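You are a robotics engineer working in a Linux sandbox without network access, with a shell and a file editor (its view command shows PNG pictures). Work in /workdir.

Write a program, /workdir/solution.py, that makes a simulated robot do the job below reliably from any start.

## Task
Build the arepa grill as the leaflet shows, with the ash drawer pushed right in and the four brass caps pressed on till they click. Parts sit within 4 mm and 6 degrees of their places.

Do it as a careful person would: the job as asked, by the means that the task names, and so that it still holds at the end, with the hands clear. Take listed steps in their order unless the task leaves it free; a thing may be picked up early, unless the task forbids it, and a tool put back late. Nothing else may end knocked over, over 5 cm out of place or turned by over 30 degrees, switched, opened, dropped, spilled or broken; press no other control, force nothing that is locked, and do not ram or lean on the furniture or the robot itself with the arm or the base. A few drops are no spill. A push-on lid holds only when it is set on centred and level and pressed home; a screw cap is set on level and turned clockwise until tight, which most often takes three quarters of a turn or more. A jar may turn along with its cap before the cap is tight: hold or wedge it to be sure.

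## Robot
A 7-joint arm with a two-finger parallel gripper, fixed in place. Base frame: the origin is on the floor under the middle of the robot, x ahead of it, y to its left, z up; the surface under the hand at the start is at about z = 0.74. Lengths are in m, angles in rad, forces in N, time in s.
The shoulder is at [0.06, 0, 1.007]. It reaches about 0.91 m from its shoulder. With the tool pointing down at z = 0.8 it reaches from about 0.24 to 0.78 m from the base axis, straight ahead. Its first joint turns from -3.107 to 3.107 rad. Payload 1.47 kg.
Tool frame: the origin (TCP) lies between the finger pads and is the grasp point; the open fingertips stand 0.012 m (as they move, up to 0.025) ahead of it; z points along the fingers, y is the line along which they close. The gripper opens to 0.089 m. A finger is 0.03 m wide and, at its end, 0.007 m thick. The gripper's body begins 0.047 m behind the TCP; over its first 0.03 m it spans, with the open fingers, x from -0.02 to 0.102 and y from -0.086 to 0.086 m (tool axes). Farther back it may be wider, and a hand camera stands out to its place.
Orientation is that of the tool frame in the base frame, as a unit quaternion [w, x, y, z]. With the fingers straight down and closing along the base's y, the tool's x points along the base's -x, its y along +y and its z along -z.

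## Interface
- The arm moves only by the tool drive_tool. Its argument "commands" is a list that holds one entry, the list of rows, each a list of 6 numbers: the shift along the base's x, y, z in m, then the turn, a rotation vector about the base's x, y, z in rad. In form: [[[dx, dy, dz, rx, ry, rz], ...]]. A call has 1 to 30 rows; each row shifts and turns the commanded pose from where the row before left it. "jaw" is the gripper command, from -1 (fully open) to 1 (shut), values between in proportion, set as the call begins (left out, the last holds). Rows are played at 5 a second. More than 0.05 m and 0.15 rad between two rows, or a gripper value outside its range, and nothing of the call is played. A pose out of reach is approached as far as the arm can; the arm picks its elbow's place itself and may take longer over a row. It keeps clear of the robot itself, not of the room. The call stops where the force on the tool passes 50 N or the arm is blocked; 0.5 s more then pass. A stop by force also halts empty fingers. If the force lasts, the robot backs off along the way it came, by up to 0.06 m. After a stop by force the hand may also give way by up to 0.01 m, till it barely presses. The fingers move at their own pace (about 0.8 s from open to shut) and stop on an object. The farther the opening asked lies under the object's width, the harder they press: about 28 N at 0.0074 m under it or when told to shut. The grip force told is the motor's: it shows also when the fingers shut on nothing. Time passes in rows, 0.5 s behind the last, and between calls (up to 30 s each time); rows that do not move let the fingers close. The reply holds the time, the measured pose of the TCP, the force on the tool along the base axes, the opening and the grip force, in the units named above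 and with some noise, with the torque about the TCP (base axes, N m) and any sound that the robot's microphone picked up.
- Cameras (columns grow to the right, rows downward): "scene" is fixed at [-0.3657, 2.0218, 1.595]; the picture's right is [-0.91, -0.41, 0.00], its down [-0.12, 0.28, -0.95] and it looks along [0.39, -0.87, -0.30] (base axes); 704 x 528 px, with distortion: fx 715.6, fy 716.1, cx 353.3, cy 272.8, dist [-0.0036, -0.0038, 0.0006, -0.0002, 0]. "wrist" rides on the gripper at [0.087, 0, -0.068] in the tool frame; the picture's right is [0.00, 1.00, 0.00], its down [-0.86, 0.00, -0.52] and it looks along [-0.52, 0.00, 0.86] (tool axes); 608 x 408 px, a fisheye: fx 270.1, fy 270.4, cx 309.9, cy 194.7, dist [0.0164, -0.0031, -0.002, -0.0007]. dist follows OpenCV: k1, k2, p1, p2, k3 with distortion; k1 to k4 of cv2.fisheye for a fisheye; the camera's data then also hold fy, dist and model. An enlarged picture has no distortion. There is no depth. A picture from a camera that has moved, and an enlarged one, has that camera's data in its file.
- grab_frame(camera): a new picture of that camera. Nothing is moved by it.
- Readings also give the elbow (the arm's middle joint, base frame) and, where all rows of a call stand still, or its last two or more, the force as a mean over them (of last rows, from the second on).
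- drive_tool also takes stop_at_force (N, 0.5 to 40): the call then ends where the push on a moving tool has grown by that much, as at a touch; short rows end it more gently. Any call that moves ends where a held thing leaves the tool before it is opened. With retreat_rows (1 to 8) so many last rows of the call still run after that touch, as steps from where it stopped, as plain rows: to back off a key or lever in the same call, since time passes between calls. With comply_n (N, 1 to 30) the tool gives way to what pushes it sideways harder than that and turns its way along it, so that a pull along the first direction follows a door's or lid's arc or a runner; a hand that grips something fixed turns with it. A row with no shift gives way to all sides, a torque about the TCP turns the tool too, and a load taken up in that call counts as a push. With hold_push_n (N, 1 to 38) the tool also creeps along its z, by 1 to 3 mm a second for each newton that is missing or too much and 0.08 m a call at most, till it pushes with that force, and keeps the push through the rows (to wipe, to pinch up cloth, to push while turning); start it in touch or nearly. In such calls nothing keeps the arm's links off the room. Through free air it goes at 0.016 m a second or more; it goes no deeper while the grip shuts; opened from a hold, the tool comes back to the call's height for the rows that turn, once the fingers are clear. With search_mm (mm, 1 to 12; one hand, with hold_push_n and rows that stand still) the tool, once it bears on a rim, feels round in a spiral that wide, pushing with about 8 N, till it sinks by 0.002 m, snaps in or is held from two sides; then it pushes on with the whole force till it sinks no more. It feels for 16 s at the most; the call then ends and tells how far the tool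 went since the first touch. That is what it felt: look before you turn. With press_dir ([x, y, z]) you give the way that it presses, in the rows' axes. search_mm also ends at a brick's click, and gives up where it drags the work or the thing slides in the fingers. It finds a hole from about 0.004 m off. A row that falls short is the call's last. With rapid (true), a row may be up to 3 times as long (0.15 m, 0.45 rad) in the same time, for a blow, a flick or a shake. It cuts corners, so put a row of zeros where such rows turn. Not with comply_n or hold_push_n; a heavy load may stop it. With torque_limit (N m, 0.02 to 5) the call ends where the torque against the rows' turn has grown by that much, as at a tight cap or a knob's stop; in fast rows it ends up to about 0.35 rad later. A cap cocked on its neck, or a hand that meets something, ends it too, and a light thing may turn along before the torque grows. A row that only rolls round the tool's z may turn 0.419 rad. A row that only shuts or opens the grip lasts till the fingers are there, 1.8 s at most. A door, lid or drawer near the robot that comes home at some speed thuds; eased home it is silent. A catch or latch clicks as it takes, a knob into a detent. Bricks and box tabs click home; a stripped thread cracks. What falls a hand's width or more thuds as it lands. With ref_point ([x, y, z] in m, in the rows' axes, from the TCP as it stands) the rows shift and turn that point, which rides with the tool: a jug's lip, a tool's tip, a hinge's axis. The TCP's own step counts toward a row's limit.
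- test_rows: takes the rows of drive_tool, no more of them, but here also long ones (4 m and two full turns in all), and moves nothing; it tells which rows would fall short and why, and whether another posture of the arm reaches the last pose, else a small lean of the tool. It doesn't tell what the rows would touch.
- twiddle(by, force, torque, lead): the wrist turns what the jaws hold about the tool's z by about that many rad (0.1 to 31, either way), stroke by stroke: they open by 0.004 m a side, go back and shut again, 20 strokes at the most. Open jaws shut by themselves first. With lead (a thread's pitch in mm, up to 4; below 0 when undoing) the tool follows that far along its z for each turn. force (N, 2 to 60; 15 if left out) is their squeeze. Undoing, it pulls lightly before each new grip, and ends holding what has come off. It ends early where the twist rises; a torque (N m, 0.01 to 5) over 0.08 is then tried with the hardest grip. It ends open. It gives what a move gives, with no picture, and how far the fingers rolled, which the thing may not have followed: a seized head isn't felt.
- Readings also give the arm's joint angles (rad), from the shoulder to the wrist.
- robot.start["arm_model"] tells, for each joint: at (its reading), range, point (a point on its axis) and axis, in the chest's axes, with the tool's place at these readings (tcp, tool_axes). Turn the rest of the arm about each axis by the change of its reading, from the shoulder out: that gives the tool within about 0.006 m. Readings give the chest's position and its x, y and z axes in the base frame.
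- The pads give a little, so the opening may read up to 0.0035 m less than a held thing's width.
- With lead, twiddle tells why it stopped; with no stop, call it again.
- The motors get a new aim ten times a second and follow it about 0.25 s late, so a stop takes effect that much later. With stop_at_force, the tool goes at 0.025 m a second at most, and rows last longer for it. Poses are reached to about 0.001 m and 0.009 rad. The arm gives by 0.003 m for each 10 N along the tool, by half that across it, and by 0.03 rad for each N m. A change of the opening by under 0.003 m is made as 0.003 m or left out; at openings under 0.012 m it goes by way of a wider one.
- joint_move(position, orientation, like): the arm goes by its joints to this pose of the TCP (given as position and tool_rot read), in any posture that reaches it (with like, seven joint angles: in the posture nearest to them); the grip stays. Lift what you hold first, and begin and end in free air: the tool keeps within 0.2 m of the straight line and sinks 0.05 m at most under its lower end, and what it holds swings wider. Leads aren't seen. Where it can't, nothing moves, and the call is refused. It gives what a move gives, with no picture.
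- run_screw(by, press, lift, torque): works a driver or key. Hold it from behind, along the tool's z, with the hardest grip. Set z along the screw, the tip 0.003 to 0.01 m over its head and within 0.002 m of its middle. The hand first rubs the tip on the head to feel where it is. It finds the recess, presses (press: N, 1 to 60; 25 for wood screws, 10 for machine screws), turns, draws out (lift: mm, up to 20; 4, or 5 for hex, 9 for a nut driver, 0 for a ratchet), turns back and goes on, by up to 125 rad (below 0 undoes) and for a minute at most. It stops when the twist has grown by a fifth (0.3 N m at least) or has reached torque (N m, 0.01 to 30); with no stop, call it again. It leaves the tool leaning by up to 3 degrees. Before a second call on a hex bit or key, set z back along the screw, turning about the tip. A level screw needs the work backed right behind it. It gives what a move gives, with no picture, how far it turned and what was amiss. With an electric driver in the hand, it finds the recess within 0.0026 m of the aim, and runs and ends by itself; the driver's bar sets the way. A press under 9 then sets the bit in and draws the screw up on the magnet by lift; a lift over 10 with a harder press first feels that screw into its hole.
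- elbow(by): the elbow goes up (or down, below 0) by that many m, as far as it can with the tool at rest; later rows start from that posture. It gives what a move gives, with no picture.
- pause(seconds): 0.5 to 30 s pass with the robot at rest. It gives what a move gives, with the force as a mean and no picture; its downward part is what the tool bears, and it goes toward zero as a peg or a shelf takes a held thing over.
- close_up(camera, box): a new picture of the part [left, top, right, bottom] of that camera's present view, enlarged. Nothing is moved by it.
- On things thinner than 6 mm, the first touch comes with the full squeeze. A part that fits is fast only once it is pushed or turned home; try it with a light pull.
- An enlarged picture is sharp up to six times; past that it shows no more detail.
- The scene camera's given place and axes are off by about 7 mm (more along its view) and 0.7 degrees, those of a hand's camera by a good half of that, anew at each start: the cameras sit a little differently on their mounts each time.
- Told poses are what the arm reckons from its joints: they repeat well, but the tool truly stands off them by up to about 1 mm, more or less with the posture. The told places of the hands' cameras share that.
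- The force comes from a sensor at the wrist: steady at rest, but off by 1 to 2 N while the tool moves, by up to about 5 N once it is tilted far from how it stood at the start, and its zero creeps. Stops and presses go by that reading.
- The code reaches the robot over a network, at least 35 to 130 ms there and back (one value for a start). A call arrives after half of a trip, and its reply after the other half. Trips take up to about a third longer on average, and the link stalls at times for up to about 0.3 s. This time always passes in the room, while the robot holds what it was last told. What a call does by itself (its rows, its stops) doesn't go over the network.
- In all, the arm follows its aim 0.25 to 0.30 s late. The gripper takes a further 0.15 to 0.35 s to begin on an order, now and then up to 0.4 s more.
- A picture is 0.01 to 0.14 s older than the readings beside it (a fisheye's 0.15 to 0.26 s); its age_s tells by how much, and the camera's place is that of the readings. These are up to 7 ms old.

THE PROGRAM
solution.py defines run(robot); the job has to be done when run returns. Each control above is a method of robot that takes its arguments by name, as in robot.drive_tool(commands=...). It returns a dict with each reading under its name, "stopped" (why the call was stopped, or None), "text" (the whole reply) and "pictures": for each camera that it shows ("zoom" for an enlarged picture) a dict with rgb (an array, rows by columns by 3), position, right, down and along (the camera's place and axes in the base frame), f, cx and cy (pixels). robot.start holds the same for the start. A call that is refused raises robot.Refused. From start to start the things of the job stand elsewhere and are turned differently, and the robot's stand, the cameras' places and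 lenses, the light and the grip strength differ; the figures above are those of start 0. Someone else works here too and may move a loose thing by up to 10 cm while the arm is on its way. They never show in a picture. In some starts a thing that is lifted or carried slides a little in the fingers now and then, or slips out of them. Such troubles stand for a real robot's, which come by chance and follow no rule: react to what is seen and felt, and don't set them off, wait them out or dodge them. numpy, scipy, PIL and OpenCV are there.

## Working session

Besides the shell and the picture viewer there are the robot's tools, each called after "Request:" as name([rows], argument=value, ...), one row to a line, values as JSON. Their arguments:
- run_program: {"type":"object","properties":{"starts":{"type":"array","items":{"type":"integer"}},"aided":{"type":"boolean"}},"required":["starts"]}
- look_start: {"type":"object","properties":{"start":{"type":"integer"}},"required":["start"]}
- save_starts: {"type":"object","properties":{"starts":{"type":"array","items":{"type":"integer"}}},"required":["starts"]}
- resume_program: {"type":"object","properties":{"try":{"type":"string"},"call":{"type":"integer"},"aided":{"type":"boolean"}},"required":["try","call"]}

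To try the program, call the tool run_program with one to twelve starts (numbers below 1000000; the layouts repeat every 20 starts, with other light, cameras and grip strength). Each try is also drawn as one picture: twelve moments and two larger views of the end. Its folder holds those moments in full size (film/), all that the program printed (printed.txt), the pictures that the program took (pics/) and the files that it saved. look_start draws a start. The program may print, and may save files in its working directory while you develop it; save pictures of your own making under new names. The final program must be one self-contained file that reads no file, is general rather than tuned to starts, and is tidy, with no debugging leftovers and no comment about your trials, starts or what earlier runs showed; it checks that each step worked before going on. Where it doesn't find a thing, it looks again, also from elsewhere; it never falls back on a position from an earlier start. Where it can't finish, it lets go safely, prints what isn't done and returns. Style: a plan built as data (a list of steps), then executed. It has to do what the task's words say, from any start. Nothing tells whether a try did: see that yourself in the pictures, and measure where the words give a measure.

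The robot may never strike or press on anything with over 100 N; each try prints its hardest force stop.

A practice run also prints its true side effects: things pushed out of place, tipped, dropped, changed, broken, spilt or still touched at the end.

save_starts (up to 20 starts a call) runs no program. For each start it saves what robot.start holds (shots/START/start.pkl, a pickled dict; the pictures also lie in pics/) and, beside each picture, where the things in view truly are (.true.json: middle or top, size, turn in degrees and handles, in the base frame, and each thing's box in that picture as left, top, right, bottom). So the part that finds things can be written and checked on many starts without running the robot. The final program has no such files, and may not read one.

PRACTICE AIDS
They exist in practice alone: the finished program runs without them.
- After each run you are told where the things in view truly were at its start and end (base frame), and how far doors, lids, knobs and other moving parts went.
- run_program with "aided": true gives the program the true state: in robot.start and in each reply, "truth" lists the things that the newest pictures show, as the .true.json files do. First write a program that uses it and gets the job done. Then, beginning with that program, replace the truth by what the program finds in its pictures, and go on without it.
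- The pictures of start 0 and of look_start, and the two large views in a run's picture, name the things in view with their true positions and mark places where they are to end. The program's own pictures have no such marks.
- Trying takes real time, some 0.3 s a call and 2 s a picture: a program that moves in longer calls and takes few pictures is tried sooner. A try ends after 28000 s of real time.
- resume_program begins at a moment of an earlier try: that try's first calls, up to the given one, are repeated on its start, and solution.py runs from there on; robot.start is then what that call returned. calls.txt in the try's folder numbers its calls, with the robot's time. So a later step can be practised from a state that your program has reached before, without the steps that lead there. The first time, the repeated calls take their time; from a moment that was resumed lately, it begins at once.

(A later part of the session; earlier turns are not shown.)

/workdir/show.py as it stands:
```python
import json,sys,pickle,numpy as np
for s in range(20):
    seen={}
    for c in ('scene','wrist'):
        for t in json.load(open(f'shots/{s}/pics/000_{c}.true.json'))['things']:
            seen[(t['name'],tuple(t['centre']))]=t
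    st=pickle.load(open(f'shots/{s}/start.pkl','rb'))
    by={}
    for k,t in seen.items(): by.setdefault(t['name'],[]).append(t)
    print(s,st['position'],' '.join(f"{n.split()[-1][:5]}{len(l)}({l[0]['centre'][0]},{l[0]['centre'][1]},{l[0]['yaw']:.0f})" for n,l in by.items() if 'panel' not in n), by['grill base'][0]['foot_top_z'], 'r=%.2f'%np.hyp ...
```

View /workdir/pics/m.png

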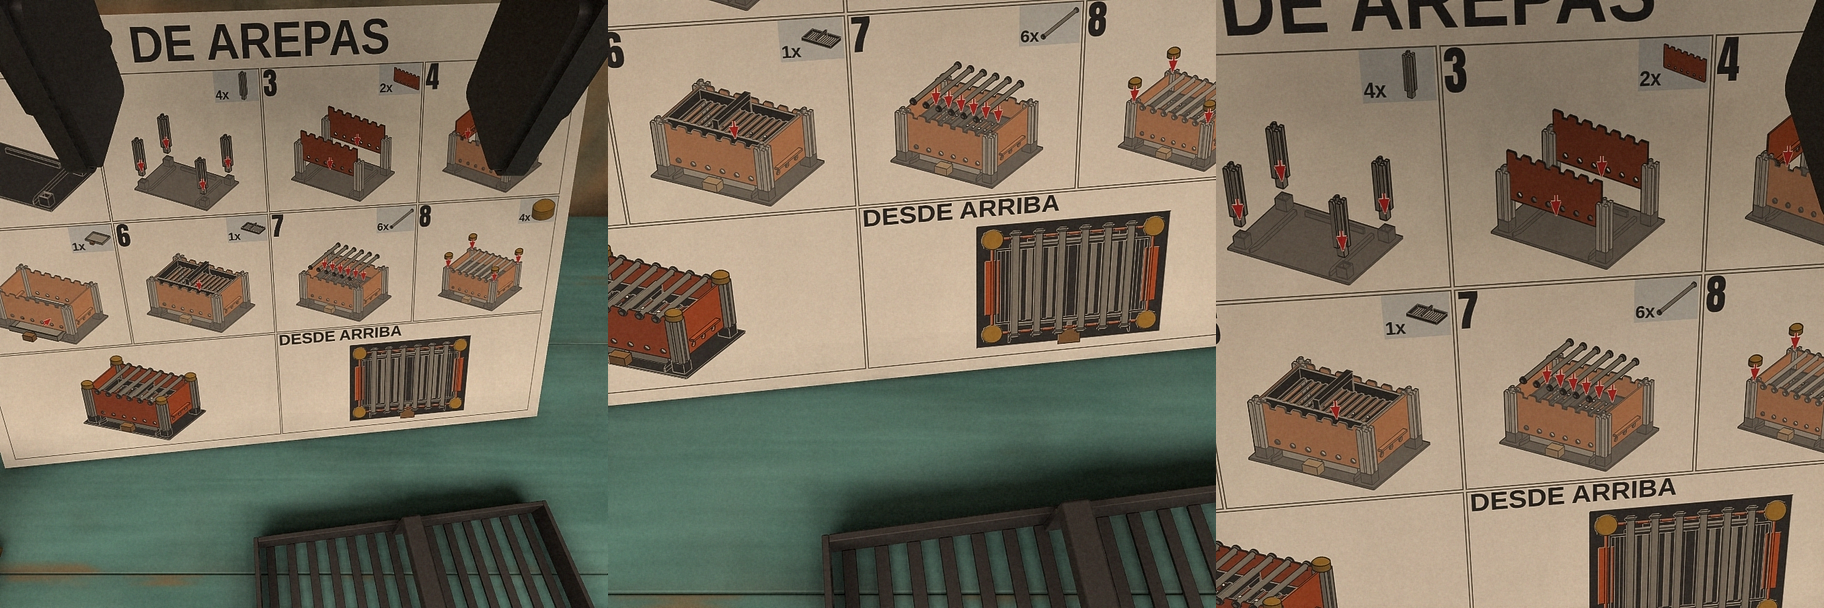

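```bash
cd /workdir; mkdir -p dev; cat > dev/mini.py <<'E'
import numpy as np, pickle, cv2
from scipy.spatial.transform import Rotation as Rot
def Rq(q): return Rot.from_quat([q[1],q[2],q[3],q[0]]).as_matrix()
def qR(R):
    q=Rot.from_matrix(R).as_quat(); return [q[3],q[0],q[1],q[2]]
def rz(a): return Rot.from_euler('z',a,degrees=True).as_matrix()
def ry(a): return Rot.from_euler('y',a,degrees=True).as_matrix()
def rx(a): return Rot.from_euler('x',a,degrees=True).as_matrix()
DOWN=np.diag([1.,-1,-1])
def tool(yaw,pitch=0): return rz(yaw)@DOWN@ry(pitch)
CAM=np.array([0.087,0,-0.068])
class M:
    def __init__(s,robot): s.r=robot; s.st=robot.start
    @property
    def p(s): return np.array(s.st['position'])
    @property
    def R(s): return Rq(s.st['tool_rot'])
    def go(s,p,R=None,still=2,**k):
        R=s.R if R is None else R
        d=np.array(p)-s.p; w=Rot.from_matrix(R@s.R.T).as_rotvec()
        n=int(max(np.linalg.norm(d)/.045,np.linalg.norm(w)/.14))+1
        s.st=s.r.drive_tool(commands=[[list(np.r_[d,w]/n)]*n+[[0]*6]*still],**k)
        if s.st['stopped']: print('STOP',s.st['stopped'])
    def jm(s,p,R,like=None):
        k={} if like is None else {'like':like}
        s.st=s.r.joint_move(position=list(p),orientation=qR(R),**k)
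    def view(s,target,yaw,elev,dist):
        # camera at azimuth yaw from the target, elev degrees above it
        R=tool(yaw,elev-58.9)
        al=R@np.array([-0.5169,0,0.8561])
        p=np.array(target)-al*dist-R@CAM
        s.go(p,R,still=3)
    def zoom(s,target,half):
        R=s.R; v=R.T@(np.array(target)-s.p)-CAM
        c=np.array([[0,1,0],[-.8561,0,-.5169],[-.5169,0,.8561]])@v
        th=np.arctan2(np.hypot(*c[:2]),c[2]); u=c[:2]/max(1e-9,np.hypot(*c[:2]))*th*270+[304,200]
        return s.r.close_up(camera='wrist',box=[int(max(0,u[0]-half)),int(max(0,u[1]-half)),int(min(608,u[0]+half)),int(min(408,u[1]+half))])
E
cat > dev/e1.py <<'E'
def run(robot):
    m=M(robot)
    m.go([0.66,0.02,1.08],tool(180))
    for y in (0.10,-0.06):
        m.go([0.70,y,1.07],tool(180,-20),still=3)
        robot.close_up(camera='wrist',box=[214,90,394,270])
    print(m.st['text'])
    m.jm([0.45,0.1,1.05],tool(0),[0.2,0.2,0,1.4,0,1.5,0])
    print(m.st['text'])
    B=[0.387,0.029,0.75]
    m.view(B,0,90,0.30); m.zoom(B,130)
    m.view(B,0,45,0.30); m.zoom(B,130)
    m.view(B,-90,45,0.30); m.zoom(B,130)
    P=[0.385,0.228,0.875]
    m.go([0.4,0.0,1.05],tool(-90))
    m.view(P,-90,90,0.17); m.zoom(P,45)
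    m.view(P,-90,45,0.19); m.zoom(P,45)
    P=[0.385,0.228,0.80]
    m.view(P,-90,30,0.25); m.zoom(P,100)
    P=[0.55,0.25,0.80]
    m.view(P,-90,30,0.28); m.zoom(P,110)
    m.go([0.5,0.2,1.05],tool(-90))
    P=[0.51,0.315,0.84]
    m.view(P,-90,90,0.22); m.zoom(P,110)
    P=[0.615,0.315,0.84]
    m.view(P,-90,90,0.22); m.zoom(P,130)
    G=[0.623,-0.084,0.76]
    m.go([0.55,0.0,1.05],tool(0))
    m.view(G,0,90,0.25); m.zoom(G,130)
    m.view(G,-80,40,0.28); m.zoom(G,130)
    Dr=[0.633,-0.408,0.75]
    m.view(Dr,-90,90,0.22); m.zoom(Dr,130)
    m.view(Dr,-160,40,0.25); m.zoom(Dr,130)
    Bs=[0.417,-0.368,0.765]
    m.view(Bs,-90,90,0.22); m.zoom(Bs,130)
    m.view(Bs,-90,35,0.25); m.zoom(Bs,110)
    m.view(Bs,0,40,0.25); m.zoom(Bs,110)
E
cat dev/mini.py dev/e1.py > solution.py
cat > mont.py <<'E'
import sys,glob
from PIL import Image, ImageDraw
# usage: mont.py cols size files...
cols=int(sys.argv[1]); sz=int(sys.argv[2]); fs=sys.argv[3:]
ims=[Image.open(f).convert('RGB') for f in fs]
ims=[i.resize((sz,int(sz*i.height/i.width)),Image.LANCZOS) for i in ims]
h=max(i.height for i in ims); rows=(len(ims)+cols-1)//cols
o=Image.new('RGB',(sz*cols,h*rows))
for k,(i,f) in enumerate(zip(ims,fs)):
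    i=i.point(lambda v:int(255*(v/255)**0.7))
    ImageDraw.Draw(i).text((3,3),f.split('/')[-1],fill=(255,255,0)); o.paste(i,((k%cols)*sz,(k//cols)*h))
o.save('pics/m.png')
E
```

```text
(no output)
```

Request:
run_program(starts=[6], aided=true)

```text
start 6: the program ran to its end; ended at 62 s after 41 calls; force stops 0; side effects: none; picture: runs/003_start6/film.png
truly, at the start (base frame, m): grill base middle [0.387, 0.029, 0.757], turned -88.0 degrees; grooved corner post middle [0.385, 0.39, 0.813], turned -90.0 degrees; grooved corner post middle [0.385, 0.336, 0.813], turned -90.0 degrees; grooved corner post middle [0.385, 0.282, 0.813], turned -90.0 degrees; grooved corner post middle [0.385, 0.228, 0.813], turned -90.0 degrees; notched side panel middle [0.639, 0.315, 0.797], turned -90.0 degrees; ledged end panel middle [0.534, 0.315, 0.797], turned -90.0 degrees; notched side panel middle [0.589, 0.315, 0.797], turned -90.0 degrees; ledged end panel middle [0.481, 0.315, 0.797], turned -90.0 degrees; ash drawer middle [0.633, -0.408, 0.749], turned -5.0 degrees; charcoal grate middle [0.623, -0.084, 0.762], turned -84.0 degrees; grill bar middle [0.349, -0.368, 0.765], turned 0.0 degrees; grill bar middle [0.377, -0.368, 0.765], turned 0.0 degrees; grill bar middle [0.403, -0.368, 0.765], turned 0.0 degrees; grill bar middle [0.431, -0.368, 0.765], turned 0.0 degrees; grill bar middle [0.459, -0.368, 0.765], turned 0.0 degrees
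truly, at the end (base frame, m): grill base middle [0.387, 0.029, 0.757], turned -88.0 degrees; grooved corner post middle [0.385, 0.39, 0.813], turned -90.0 degrees; grooved corner post middle [0.385, 0.336, 0.813], turned -90.0 degrees; grooved corner post middle [0.385, 0.282, 0.813], turned -90.0 degrees; grooved corner post middle [0.385, 0.228, 0.813], turned -90.0 degrees; notched side panel middle [0.639, 0.315, 0.797], turned -90.0 degrees; ledged end panel middle [0.534, 0.315, 0.797], turned -90.0 degrees; notched side panel middle [0.589, 0.315, 0.797], turned -90.0 degrees; ledged end panel middle [0.481, 0.315, 0.797], turned -90.0 degrees; ash drawer middle [0.633, -0.408, 0.749], turned -5.0 degrees; charcoal grate middle [0.623, -0.084, 0.762], turned -84.0 degrees; grill bar middle [0.349, -0.368, 0.765], turned 0.0 degrees; grill bar middle [0.377, -0.368, 0.765], turned 0.0 degrees; grill bar middle [0.403, -0.368, 0.765], turned 0.0 degrees; grill bar middle [0.431, -0.368, 0.765], turned 0.0 degrees; grill bar middle [0.459, -0.368, 0.765], turned 0.0 degrees
clock: 6.7
position: [0.6998, -0.0601, 1.0702]
tool_rot: [0.174, -0.001, 0.985, 0.0]
wrist_force: [-0.6, -0.2, 0.7]
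mean force: [-0.53, -0.21, 0.52]
wrist_torque: [0.04, -0.05, 0.02]
grip_width: 0.0888
finger_force: 0.0
joint angles: [0.632, 0.447, -0.956, 1.464, 0.492, 1.091, 2.765]
elbow: [0.2102, 0.0561, 1.2579]
joints allow a turn about the tool's z of: [0.349, -6.109]
chest position: [-0.0, -0.0001, 1.0073]
chest axes: [[1.0, 0.0, 0.0], [0.0, 1.0, 0.0], [0.0, 0.0, 1.0]]
clock: 10.5
position: [0.4501, 0.1001, 1.05]
tool_rot: [0.001, 1.0, -0.001, 0.0]
wrist_force: [0.1, 0.1, 0.0]
wrist_torque: [-0.01, 0.03, -0.01]
grip_width: 0.0888
finger_force: 0.0
joint angles: [0.241, -0.258, 0.01, 2.072, 0.002, 1.328, 0.251]
elbow: [0.0359, -0.0051, 1.3039]
chest position: [-0.0, -0.0001, 1.0073]
chest axes: [[1.0, 0.0, 0.0], [0.0, 1.0, 0.0], [0.0, 0.0, 1.0]]
```

```bash
cd /workdir; f=(runs/003_start6/pics/*zoom.png); python3 mont.py 3 608 ${f[@]:0:9}; cp pics/m.png pics/m1.png; python3 mont.py 3 608 ${f[@]:9:9}
```

```text
(no output)
```

View /workdir/pics/m1.png

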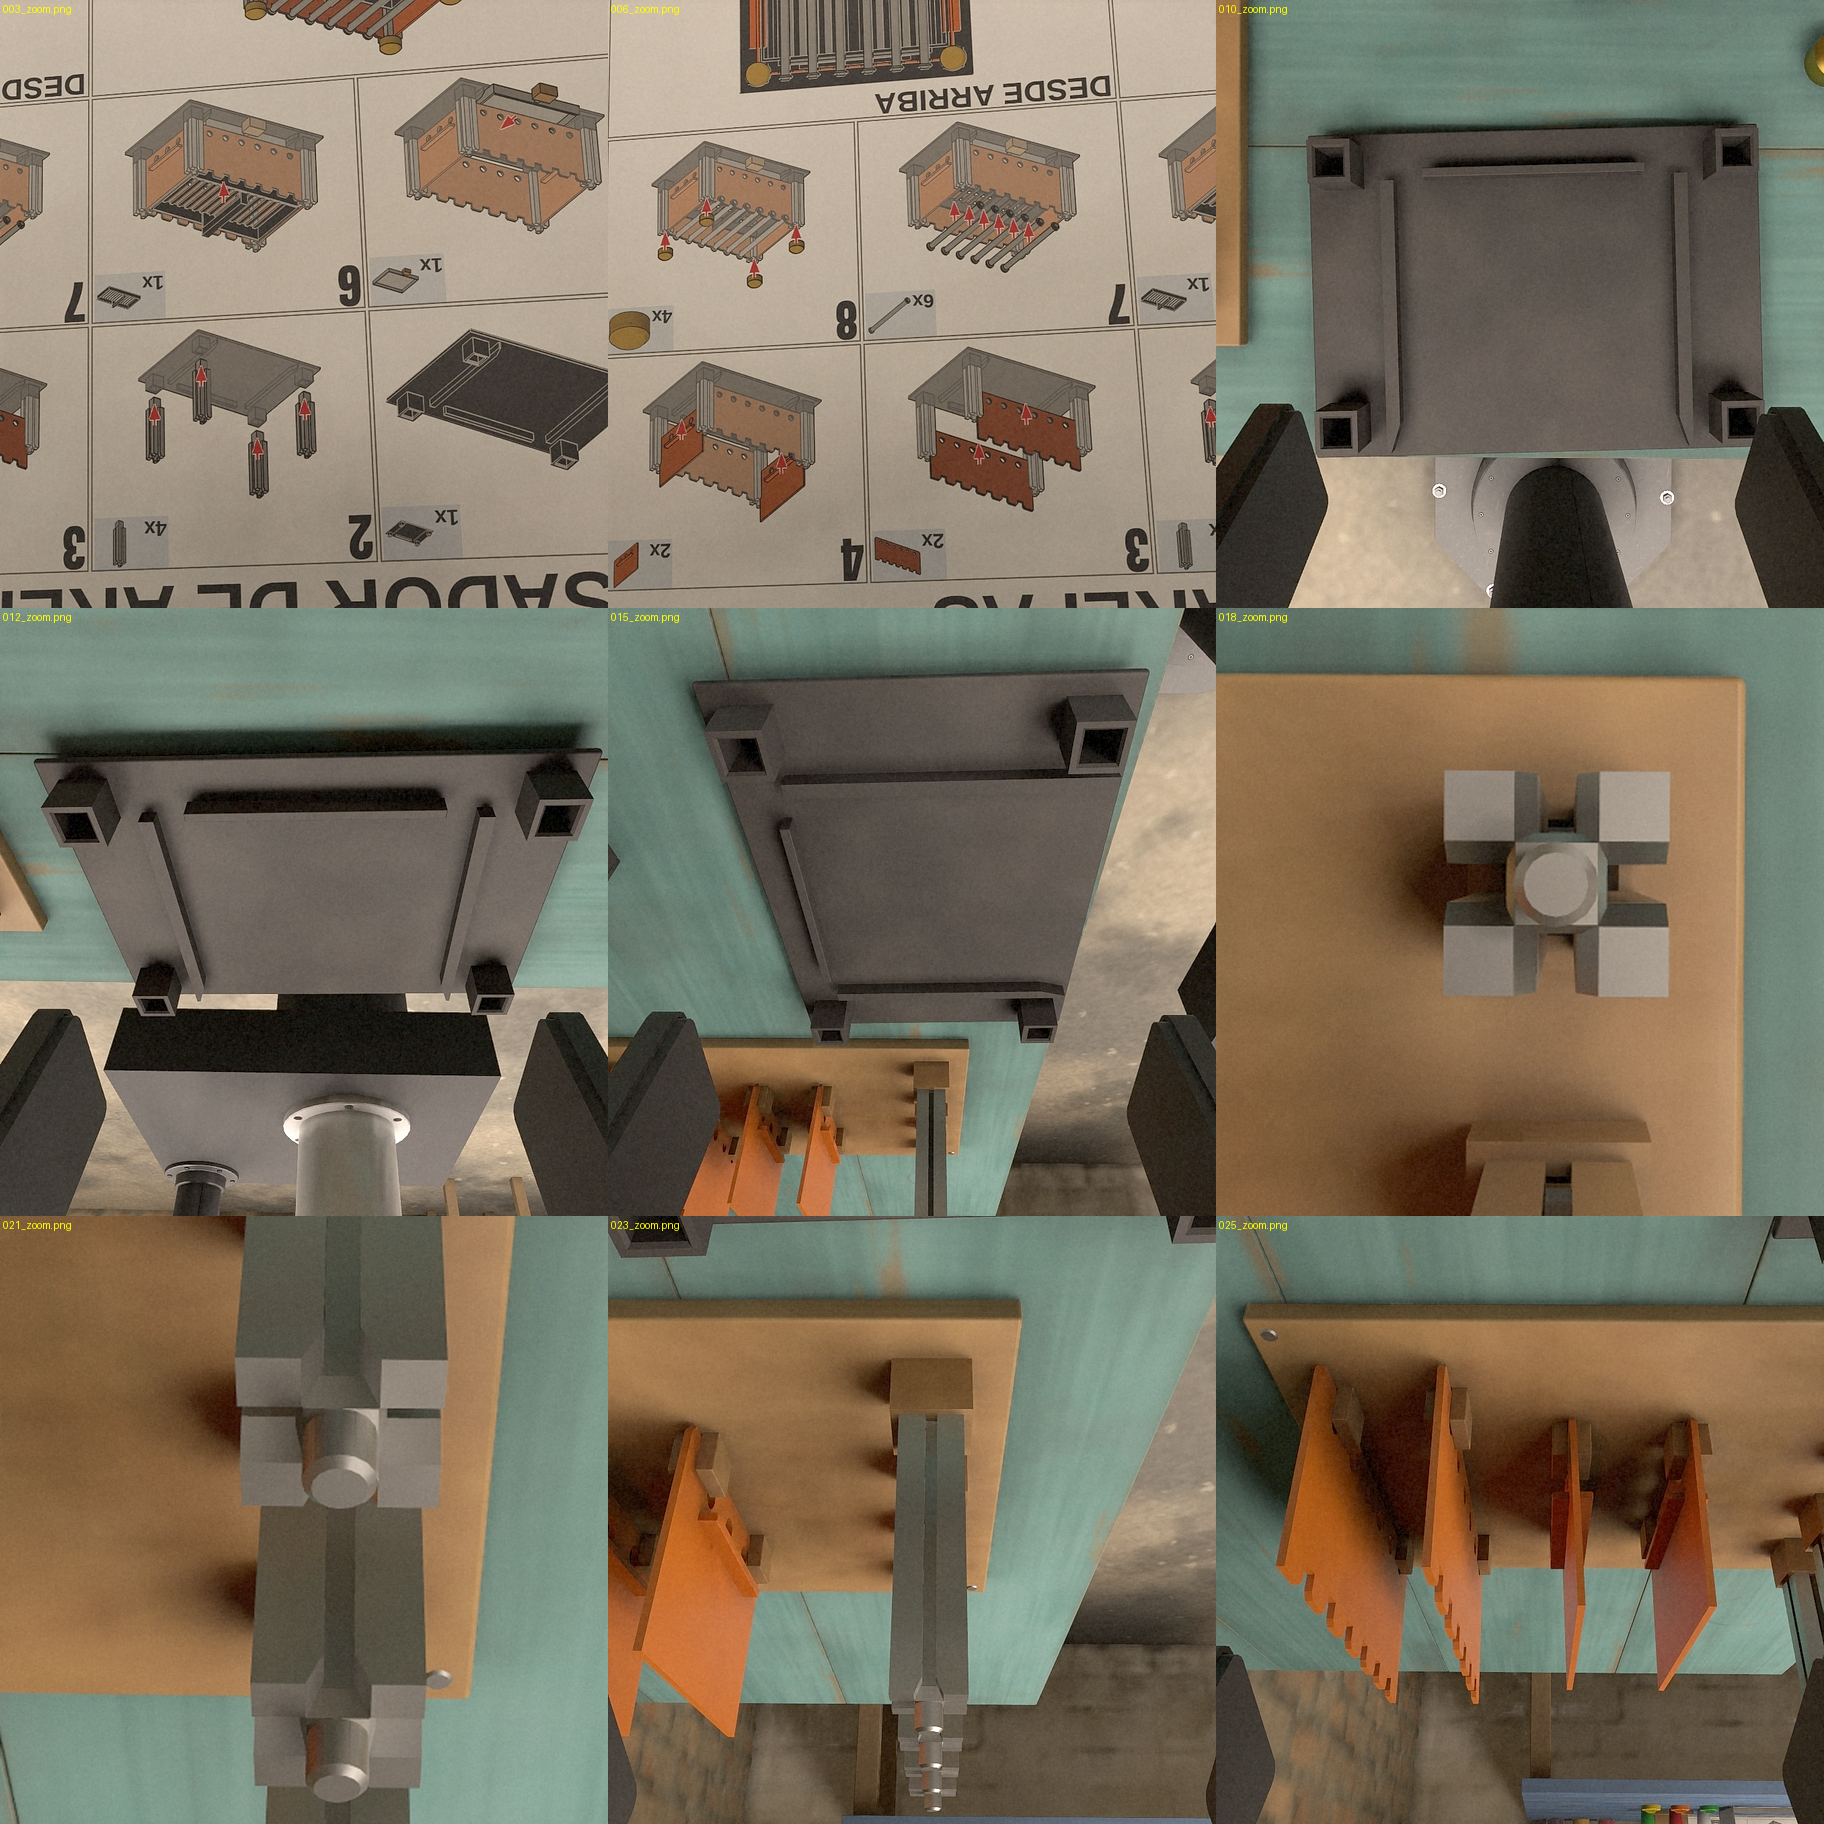

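View /workdir/pics/m.png

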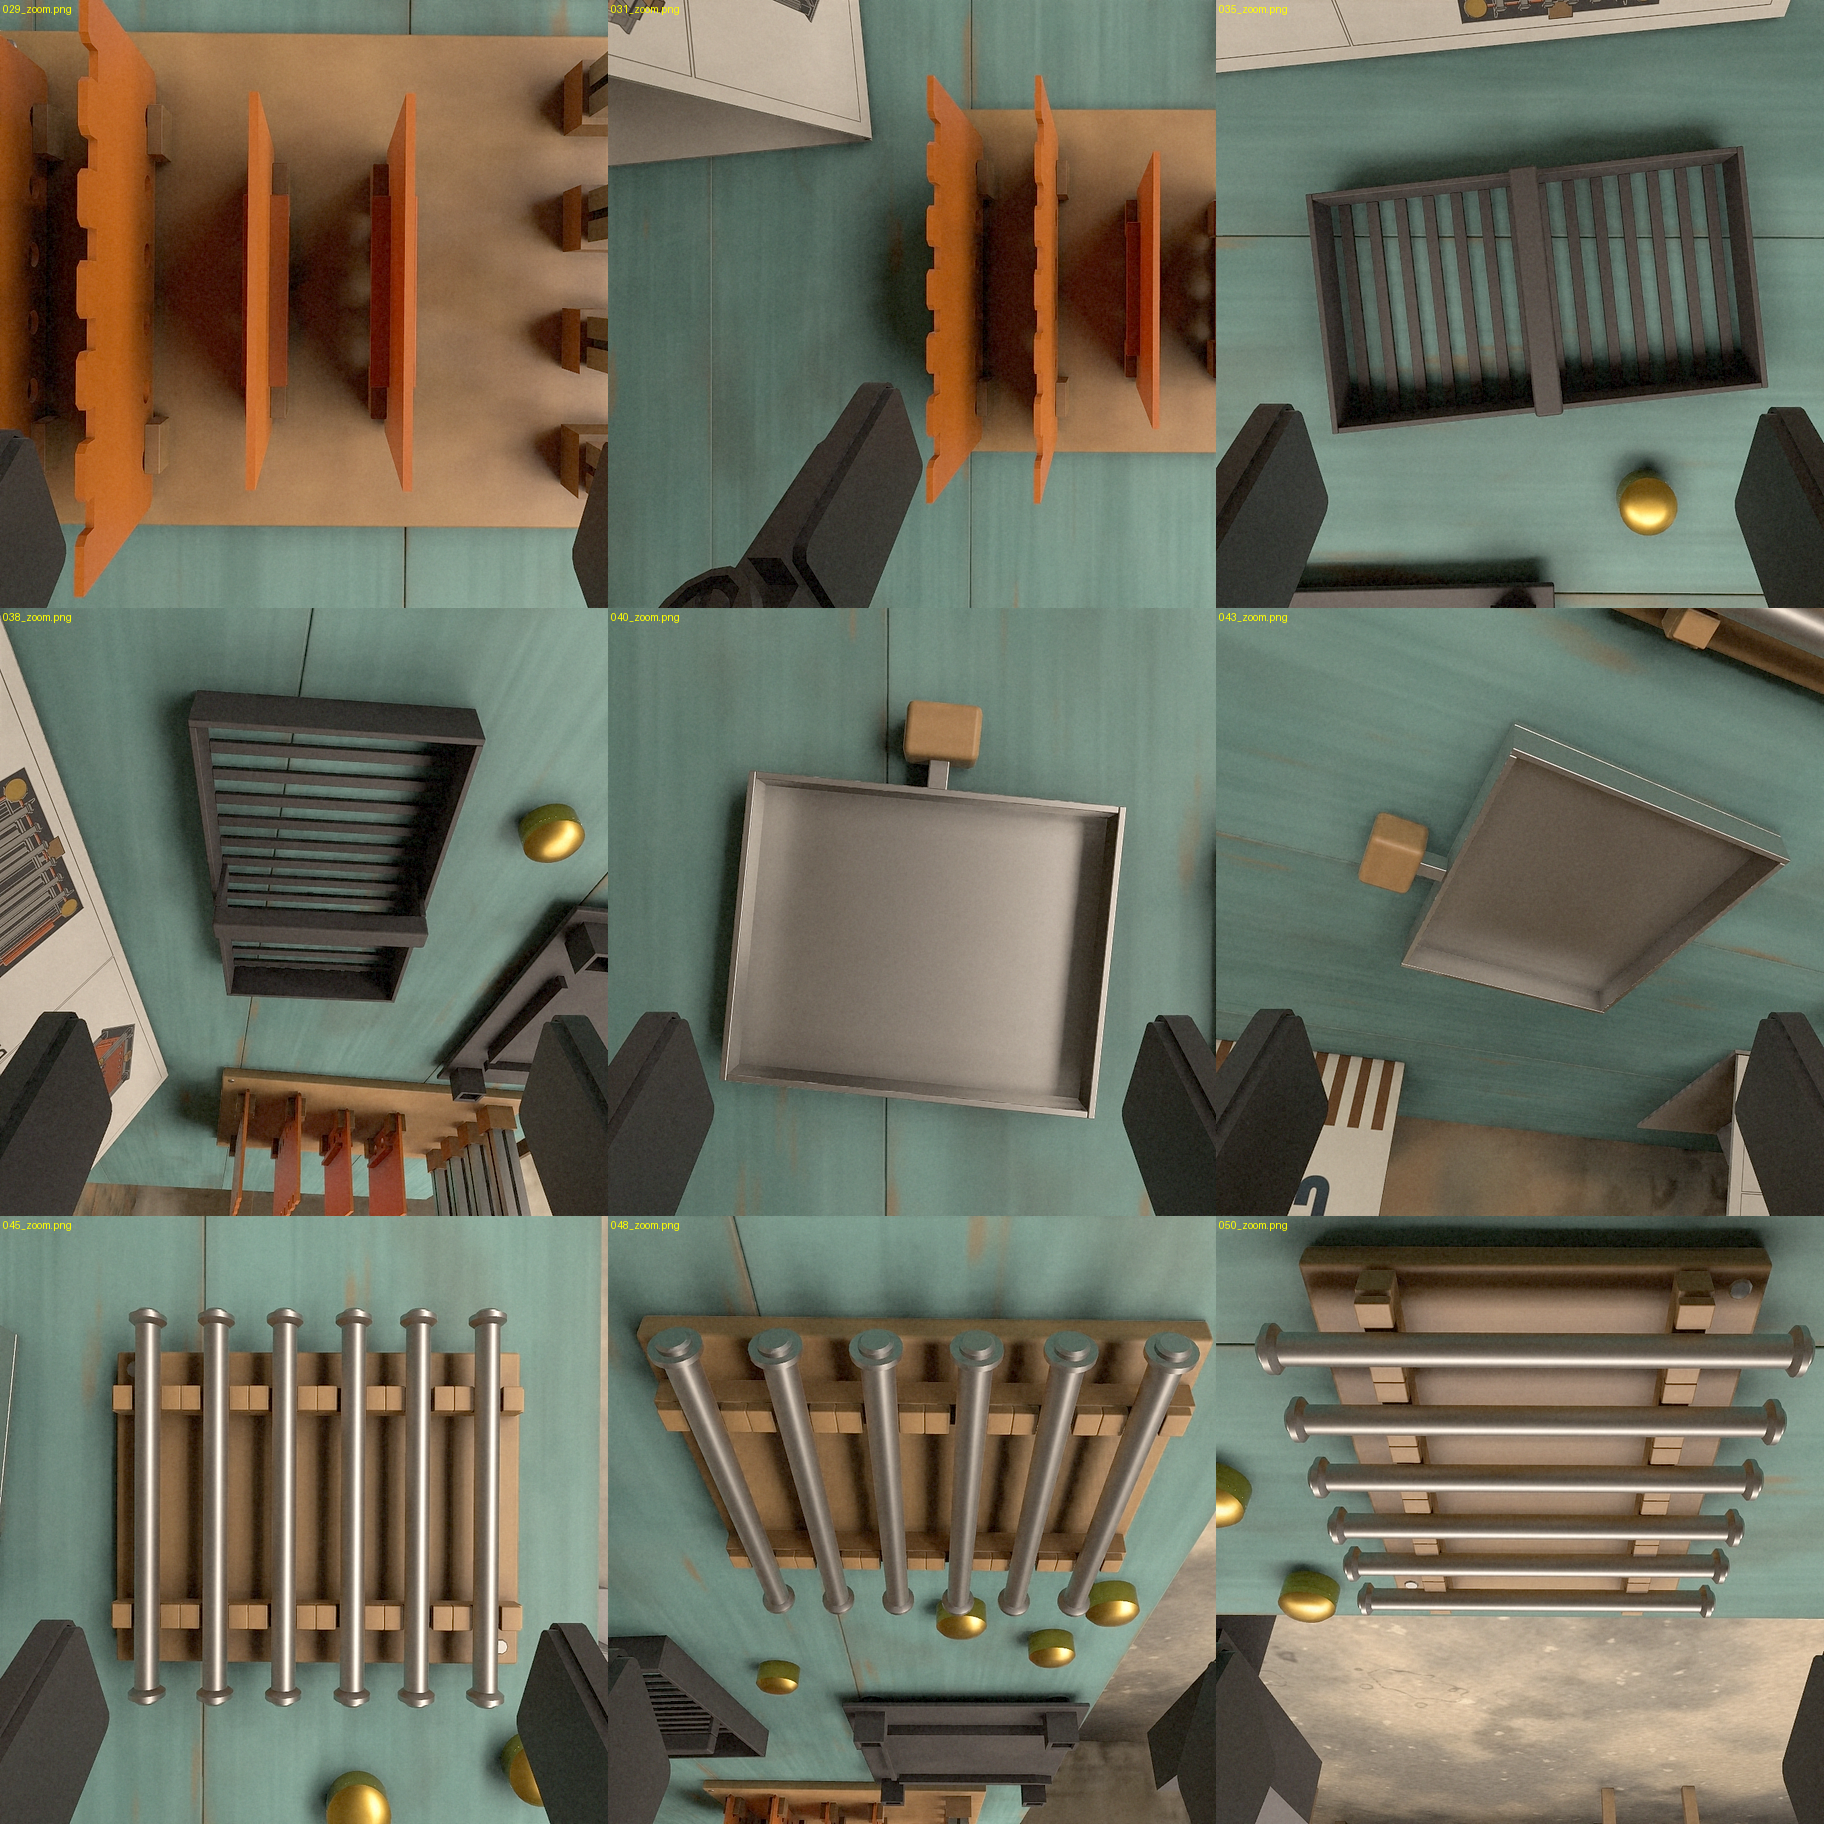

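```bash
cd /workdir
cat > dev/e2.py <<'E'
def run(robot):
    m=M(robot)
    def jaw(j,n=7):
        m.st=robot.drive_tool(commands=[[[0]*6]*n],jaw=j)
    def show(t): print(t,m.st['position'],m.st['grip_width'],m.st['finger_force'],m.st.get('mean force',m.st['wrist_force']),m.st['wrist_torque'],m.st['stopped'],[ (k,v) for k,v in m.st.items() if k not in robot.start and k not in('mean force',)])
    m.jm([0.45,-0.1,1.0],tool(0),[-0.2,0.2,0,1.4,0,1.5,0])
    for j in (-1,-.5,0,.3,.5,.8,1):
        jaw(j); show(f'jaw {j}')
        if j in(-1,0,.5,1): robot.close_up(camera='wrist',box=[154,100,454,400])
        m.go([0.53,-0.23,0.772],tool(0))
        m.st=robot.drive_tool(commands=[[[0,0,-0.001,0,0,0]]*25],stop_at_force=3); show('touch')
        m.st=robot.pause(seconds=0.5); show('rest')
        m.go([0.53,-0.23,0.85],tool(0))
    print(m.st['text'])
    sc=robot.start['pictures']['scene']
    def szoom(P,h):
        v=np.array(P)-sc['position']; u=np.array([v@sc['right'],v@sc['down']])/(v@sc['along'])*sc['f']+[sc['cx'],sc['cy']]
        robot.close_up(camera='scene',box=[int(u[0]-h),int(u[1]-h),int(u[0]+h),int(u[1]+h)])
    jaw(0.3)
    m.go([0.5,0.0,0.9],tool(-55)); szoom([0.5,0,1.0],130)
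    m.go([0.5,0.0,0.9],tool(35)); szoom([0.5,0,1.0],130)
    # post
    jaw(0.0)
    m.go([0.385,0.228,0.93],tool(-90)); m.st=robot.pause(seconds=0.5); show('free')
    m.go([0.385,0.228,0.85],tool(-90)); jaw(1); show('post')
    m.go([0.385,0.228,0.90],tool(-90)); m.st=robot.pause(seconds=0.5); show('lift')
    m.go([0.42,0.1,0.90],tool(-90)); m.zoom([0.42,0.1,0.81],40); szoom([0.42,0.1,0.815],30)
    m.go([0.385,0.228,0.90],tool(-90)); m.go([0.385,0.228,0.85],tool(-90),stop_at_force=8);show('back'); jaw(0)
    m.go([0.385,0.228,0.95],tool(-90))
    # base by back stop
    m.go([0.455,0.03,0.95],tool(-88)); m.go([0.455,0.03,0.78],tool(-88),stop_at_force=8); show('at base'); jaw(1); show('grip')
    for k in range(4):
        m.go([0.455,0.03,0.783+0.003*k],tool(-88),still=4); show('lift')
    szoom([0.4,0.03,0.78],130)
    m.go([0.455,0.03,0.78],tool(-88))
    m.go([0.485,0.03,0.78],tool(-88));show('drag')
    jaw(0)
    m.go([0.485,0.03,0.95],tool(-88))
E
cat dev/mini.py dev/e2.py > solution.py
```

```text
(no output)
```

Request:
run_program(starts=[6], aided=true)

```text
start 6: the program ran to its end; ended at 135 s after 71 calls; force stops 0; side effects: none; picture: runs/004_start6/film.png
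truly, at the start (base frame, m): grill base middle [0.387, 0.029, 0.757], turned -88.0 degrees; grooved corner post middle [0.385, 0.39, 0.813], turned -90.0 degrees; grooved corner post middle [0.385, 0.336, 0.813], turned -90.0 degrees; grooved corner post middle [0.385, 0.282, 0.813], turned -90.0 degrees; grooved corner post middle [0.385, 0.228, 0.813], turned -90.0 degrees; notched side panel middle [0.639, 0.315, 0.797], turned -90.0 degrees; ledged end panel middle [0.534, 0.315, 0.797], turned -90.0 degrees; notched side panel middle [0.589, 0.315, 0.797], turned -90.0 degrees; ledged end panel middle [0.481, 0.315, 0.797], turned -90.0 degrees; ash drawer middle [0.633, -0.408, 0.749], turned -5.0 degrees; charcoal grate middle [0.623, -0.084, 0.762], turned -84.0 degrees; grill bar middle [0.349, -0.368, 0.765], turned 0.0 degrees; grill bar middle [0.377, -0.368, 0.765], turned 0.0 degrees; grill bar middle [0.403, -0.368, 0.765], turned 0.0 degrees; grill bar middle [0.431, -0.368, 0.765], turned 0.0 degrees; grill bar middle [0.459, -0.368, 0.765], turned 0.0 degrees
truly, at the end (base frame, m): grill base middle [0.42, 0.027, 0.757], turned -88.0 degrees; grooved corner post middle [0.385, 0.39, 0.813], turned -90.0 degrees; grooved corner post middle [0.385, 0.336, 0.813], turned -90.0 degrees; grooved corner post middle [0.385, 0.282, 0.813], turned -90.0 degrees; grooved corner post middle [0.385, 0.228, 0.813], turned -90.0 degrees; notched side panel middle [0.639, 0.315, 0.797], turned -90.0 degrees; ledged end panel middle [0.534, 0.315, 0.797], turned -90.0 degrees; notched side panel middle [0.589, 0.315, 0.797], turned -90.0 degrees; ledged end panel middle [0.481, 0.315, 0.797], turned -90.0 degrees; ash drawer middle [0.633, -0.408, 0.749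], turned -5.0 degrees; charcoal grate middle [0.623, -0.084, 0.762], turned -84.0 degrees; grill bar middle [0.349, -0.368, 0.765], turned 0.0 degrees; grill bar middle [0.377, -0.368, 0.765], turned 0.0 degrees; grill bar middle [0.403, -0.368, 0.765], turned 0.0 degrees; grill bar middle [0.431, -0.368, 0.765], turned 0.0 degrees; grill bar middle [0.459, -0.368, 0.765], turned 0.0 degrees
 0.3, 0.7] [-0.02, 0.03, 0.01] stopped in row 11: the force on the tool changed by as much as was asked; the commanded pose now lies on the row's line, as far along as the tool got [("joints allow a turn about the tool's z of", [4.189, -3.316]), ('stopped in row 11', "the force on the tool changed by as much as was asked; the commanded pose now lies on the row's line, as far along as the tool got")]
rest [0.53, -0.2304, 0.7643] 0.0 21.8 [0.15, 0.33, 0.41] [-0.03, 0.05, 0.01] None []
clock: 73.1
position: [0.5296, -0.2304, 0.8498]
tool_rot: [0.001, 1.0, 0.001, 0.004]
wrist_force: [0.0, 0.0, 0.0]
mean force: [-0.27, 0.09, 0.4]
wrist_torque: [0.0, -0.01, 0.0]
grip_width: 0.0
finger_force: 21.7
joint angles: [-0.356, 0.314, -0.106, 1.998, 0.049, 0.826, -0.492]
elbow: [0.1888, -0.054, 1.2699]
joints allow a turn about the tool's z of: [4.189, -3.316]
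chest position: [-0.0, -0.0001, 1.0073]
chest axes: [[1.0, 0.0, 0.0], [0.0, 1.0, 0.0], [0.0, 0.0, 1.0]]
free [0.3851, 0.227, 0.9291] 0.044 0.0 [-0.03, -0.24, 0.05] [0.05, 0.0, 0.0] None []
post [0.3847, 0.2291, 0.8506] 0.022 27.0 [0.34, 0.01, 0.02] [-0.02, 0.03, -0.01] None [("joints allow a turn about the tool's z of", [0.873, -5.236])]
lift [0.385, 0.2277, 0.8999] 0.022 26.4 [0.24, 0.15, -1.22] [-0.02, 0.05, 0.0] None []
back [0.3849, 0.228, 0.8504] 0.022 26.6 [-0.04, 1.17, 0.1] [0.12, 0.0, 0.02] None [("joints allow a turn about the tool's z of", [0.873, -5.236])]
at base [0.4544, 0.0302, 0.7802] 0.0444 0.0 [0.37, 0.11, -0.12] [0.0, 0.07, 0.0] None [("joints allow a turn about the tool's z of", [1.396, -5.411])]
grip [0.4523, 0.0302, 0.78] 0.0048 25.6 [-1.79, -0.66, 0.46] [0.06, 0.15, -0.09] None [("joints allow a turn about the tool's z of", [1.396, -5.411])]
lift [0.4524, 0.0302, 0.7801] 0.0048 26.3 [-4.86, -0.63, -3.62] [0.07, 0.16, -0.09] None [("joints allow a turn about the tool's z of", [1.396, -5.411])]
lift [0.4548, 0.0301, 0.783] 0.0052 25.8 [-3.21, 1.02, -10.39] [0.09, 0.06, -0.21] None [("joints allow a turn about the tool's z of", [1.396, -4.712])]
lift [0.455, 0.0302, 0.7884] 0.0052 26.1 [-3.17, 0.9, -11.06] [0.11, 0.01, -0.12] None [("joints allow a turn about the tool's z of", [1.396, -4.712])]
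lift [0.4549, 0.03, 0.7915] 0.0052 26.8 [-3.18, 1.51, -10.96] [-0.06, -0.01, -0.19] None [("joints allow a turn about the tool's z of", [1.396, -4.712])]
drag [0.4855, 0.0293, 0.7805] 0.0048 26.3 [-4.62, -0.1, -9.1] [-0.12, 0.12, -0.07] None [("joints allow a turn about the tool's z of", [1.396, -5.411])]
```

```bash
cd /workdir; grep -E "^(jaw|rest)" runs/004_start6/printed.txt | cut -c1-90; f=(runs/004_start6/pics/*zoom.png); python3 mont.py 3 560 ${f[0]} ${f[2]} ${f[3]} ${f[@]:4:9}
```

```text
jaw -1 [0.4499, -0.1001, 1.0003] 0.0888 0.0 [0.12, -0.23, 0.17] [0.04, 0.02, 0.0] None [("
rest [0.5302, -0.2305, 0.7521] 0.0888 0.1 [0.12, 0.12, 0.38] [-0.01, 0.01, 0.0] None []
jaw -0.5 [0.5296, -0.2297, 0.8497] 0.0668 0.0 [-0.07, -0.13, 0.02] [0.03, -0.01, -0.01] No
rest [0.5298, -0.2305, 0.7595] 0.0672 0.5 [0.14, 0.2, 0.69] [0.03, 0.03, -0.02] None []
jaw 0 [0.5299, -0.2291, 0.8497] 0.0448 0.0 [0.16, 0.19, -0.16] [-0.01, 0.02, 0.0] None [("
rest [0.5303, -0.2305, 0.7639] 0.0448 0.1 [-0.01, 0.0, 0.32] [0.02, 0.0, 0.01] None []
jaw 0.3 [0.5291, -0.2297, 0.8493] 0.0308 0.1 [0.33, 0.0, 0.0] [-0.01, 0.06, 0.0] None [("j
rest [0.531, -0.2303, 0.7649] 0.0308 0.0 [0.17, 0.06, 0.18] [0.0, 0.03, 0.0] None []
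jaw 0.5 [0.5301, -0.2295, 0.8498] 0.022 0.1 [0.07, 0.12, -0.15] [0.0, 0.02, 0.0] None [("j
rest [0.53, -0.2309, 0.7651] 0.022 0.0 [0.39, 0.05, 0.08] [0.01, 0.05, 0.01] None []
jaw 0.8 [0.5303, -0.2296, 0.8503] 0.008 0.1 [0.15, 0.03, 0.01] [0.01, 0.03, 0.0] None [("j
rest [0.5305, -0.23, 0.7651] 0.008 0.1 [0.21, 0.07, 0.43] [0.01, 0.04, 0.0] None []
jaw 1 [0.5296, -0.23, 0.8496] 0.0 21.9 [0.24, 0.01, 0.0] [-0.01, 0.05, 0.0] None [("joints
rest [0.53, -0.2304, 0.7643] 0.0 21.8 [0.15, 0.33, 0.41] [-0.03, 0.05, 0.01] None []
```

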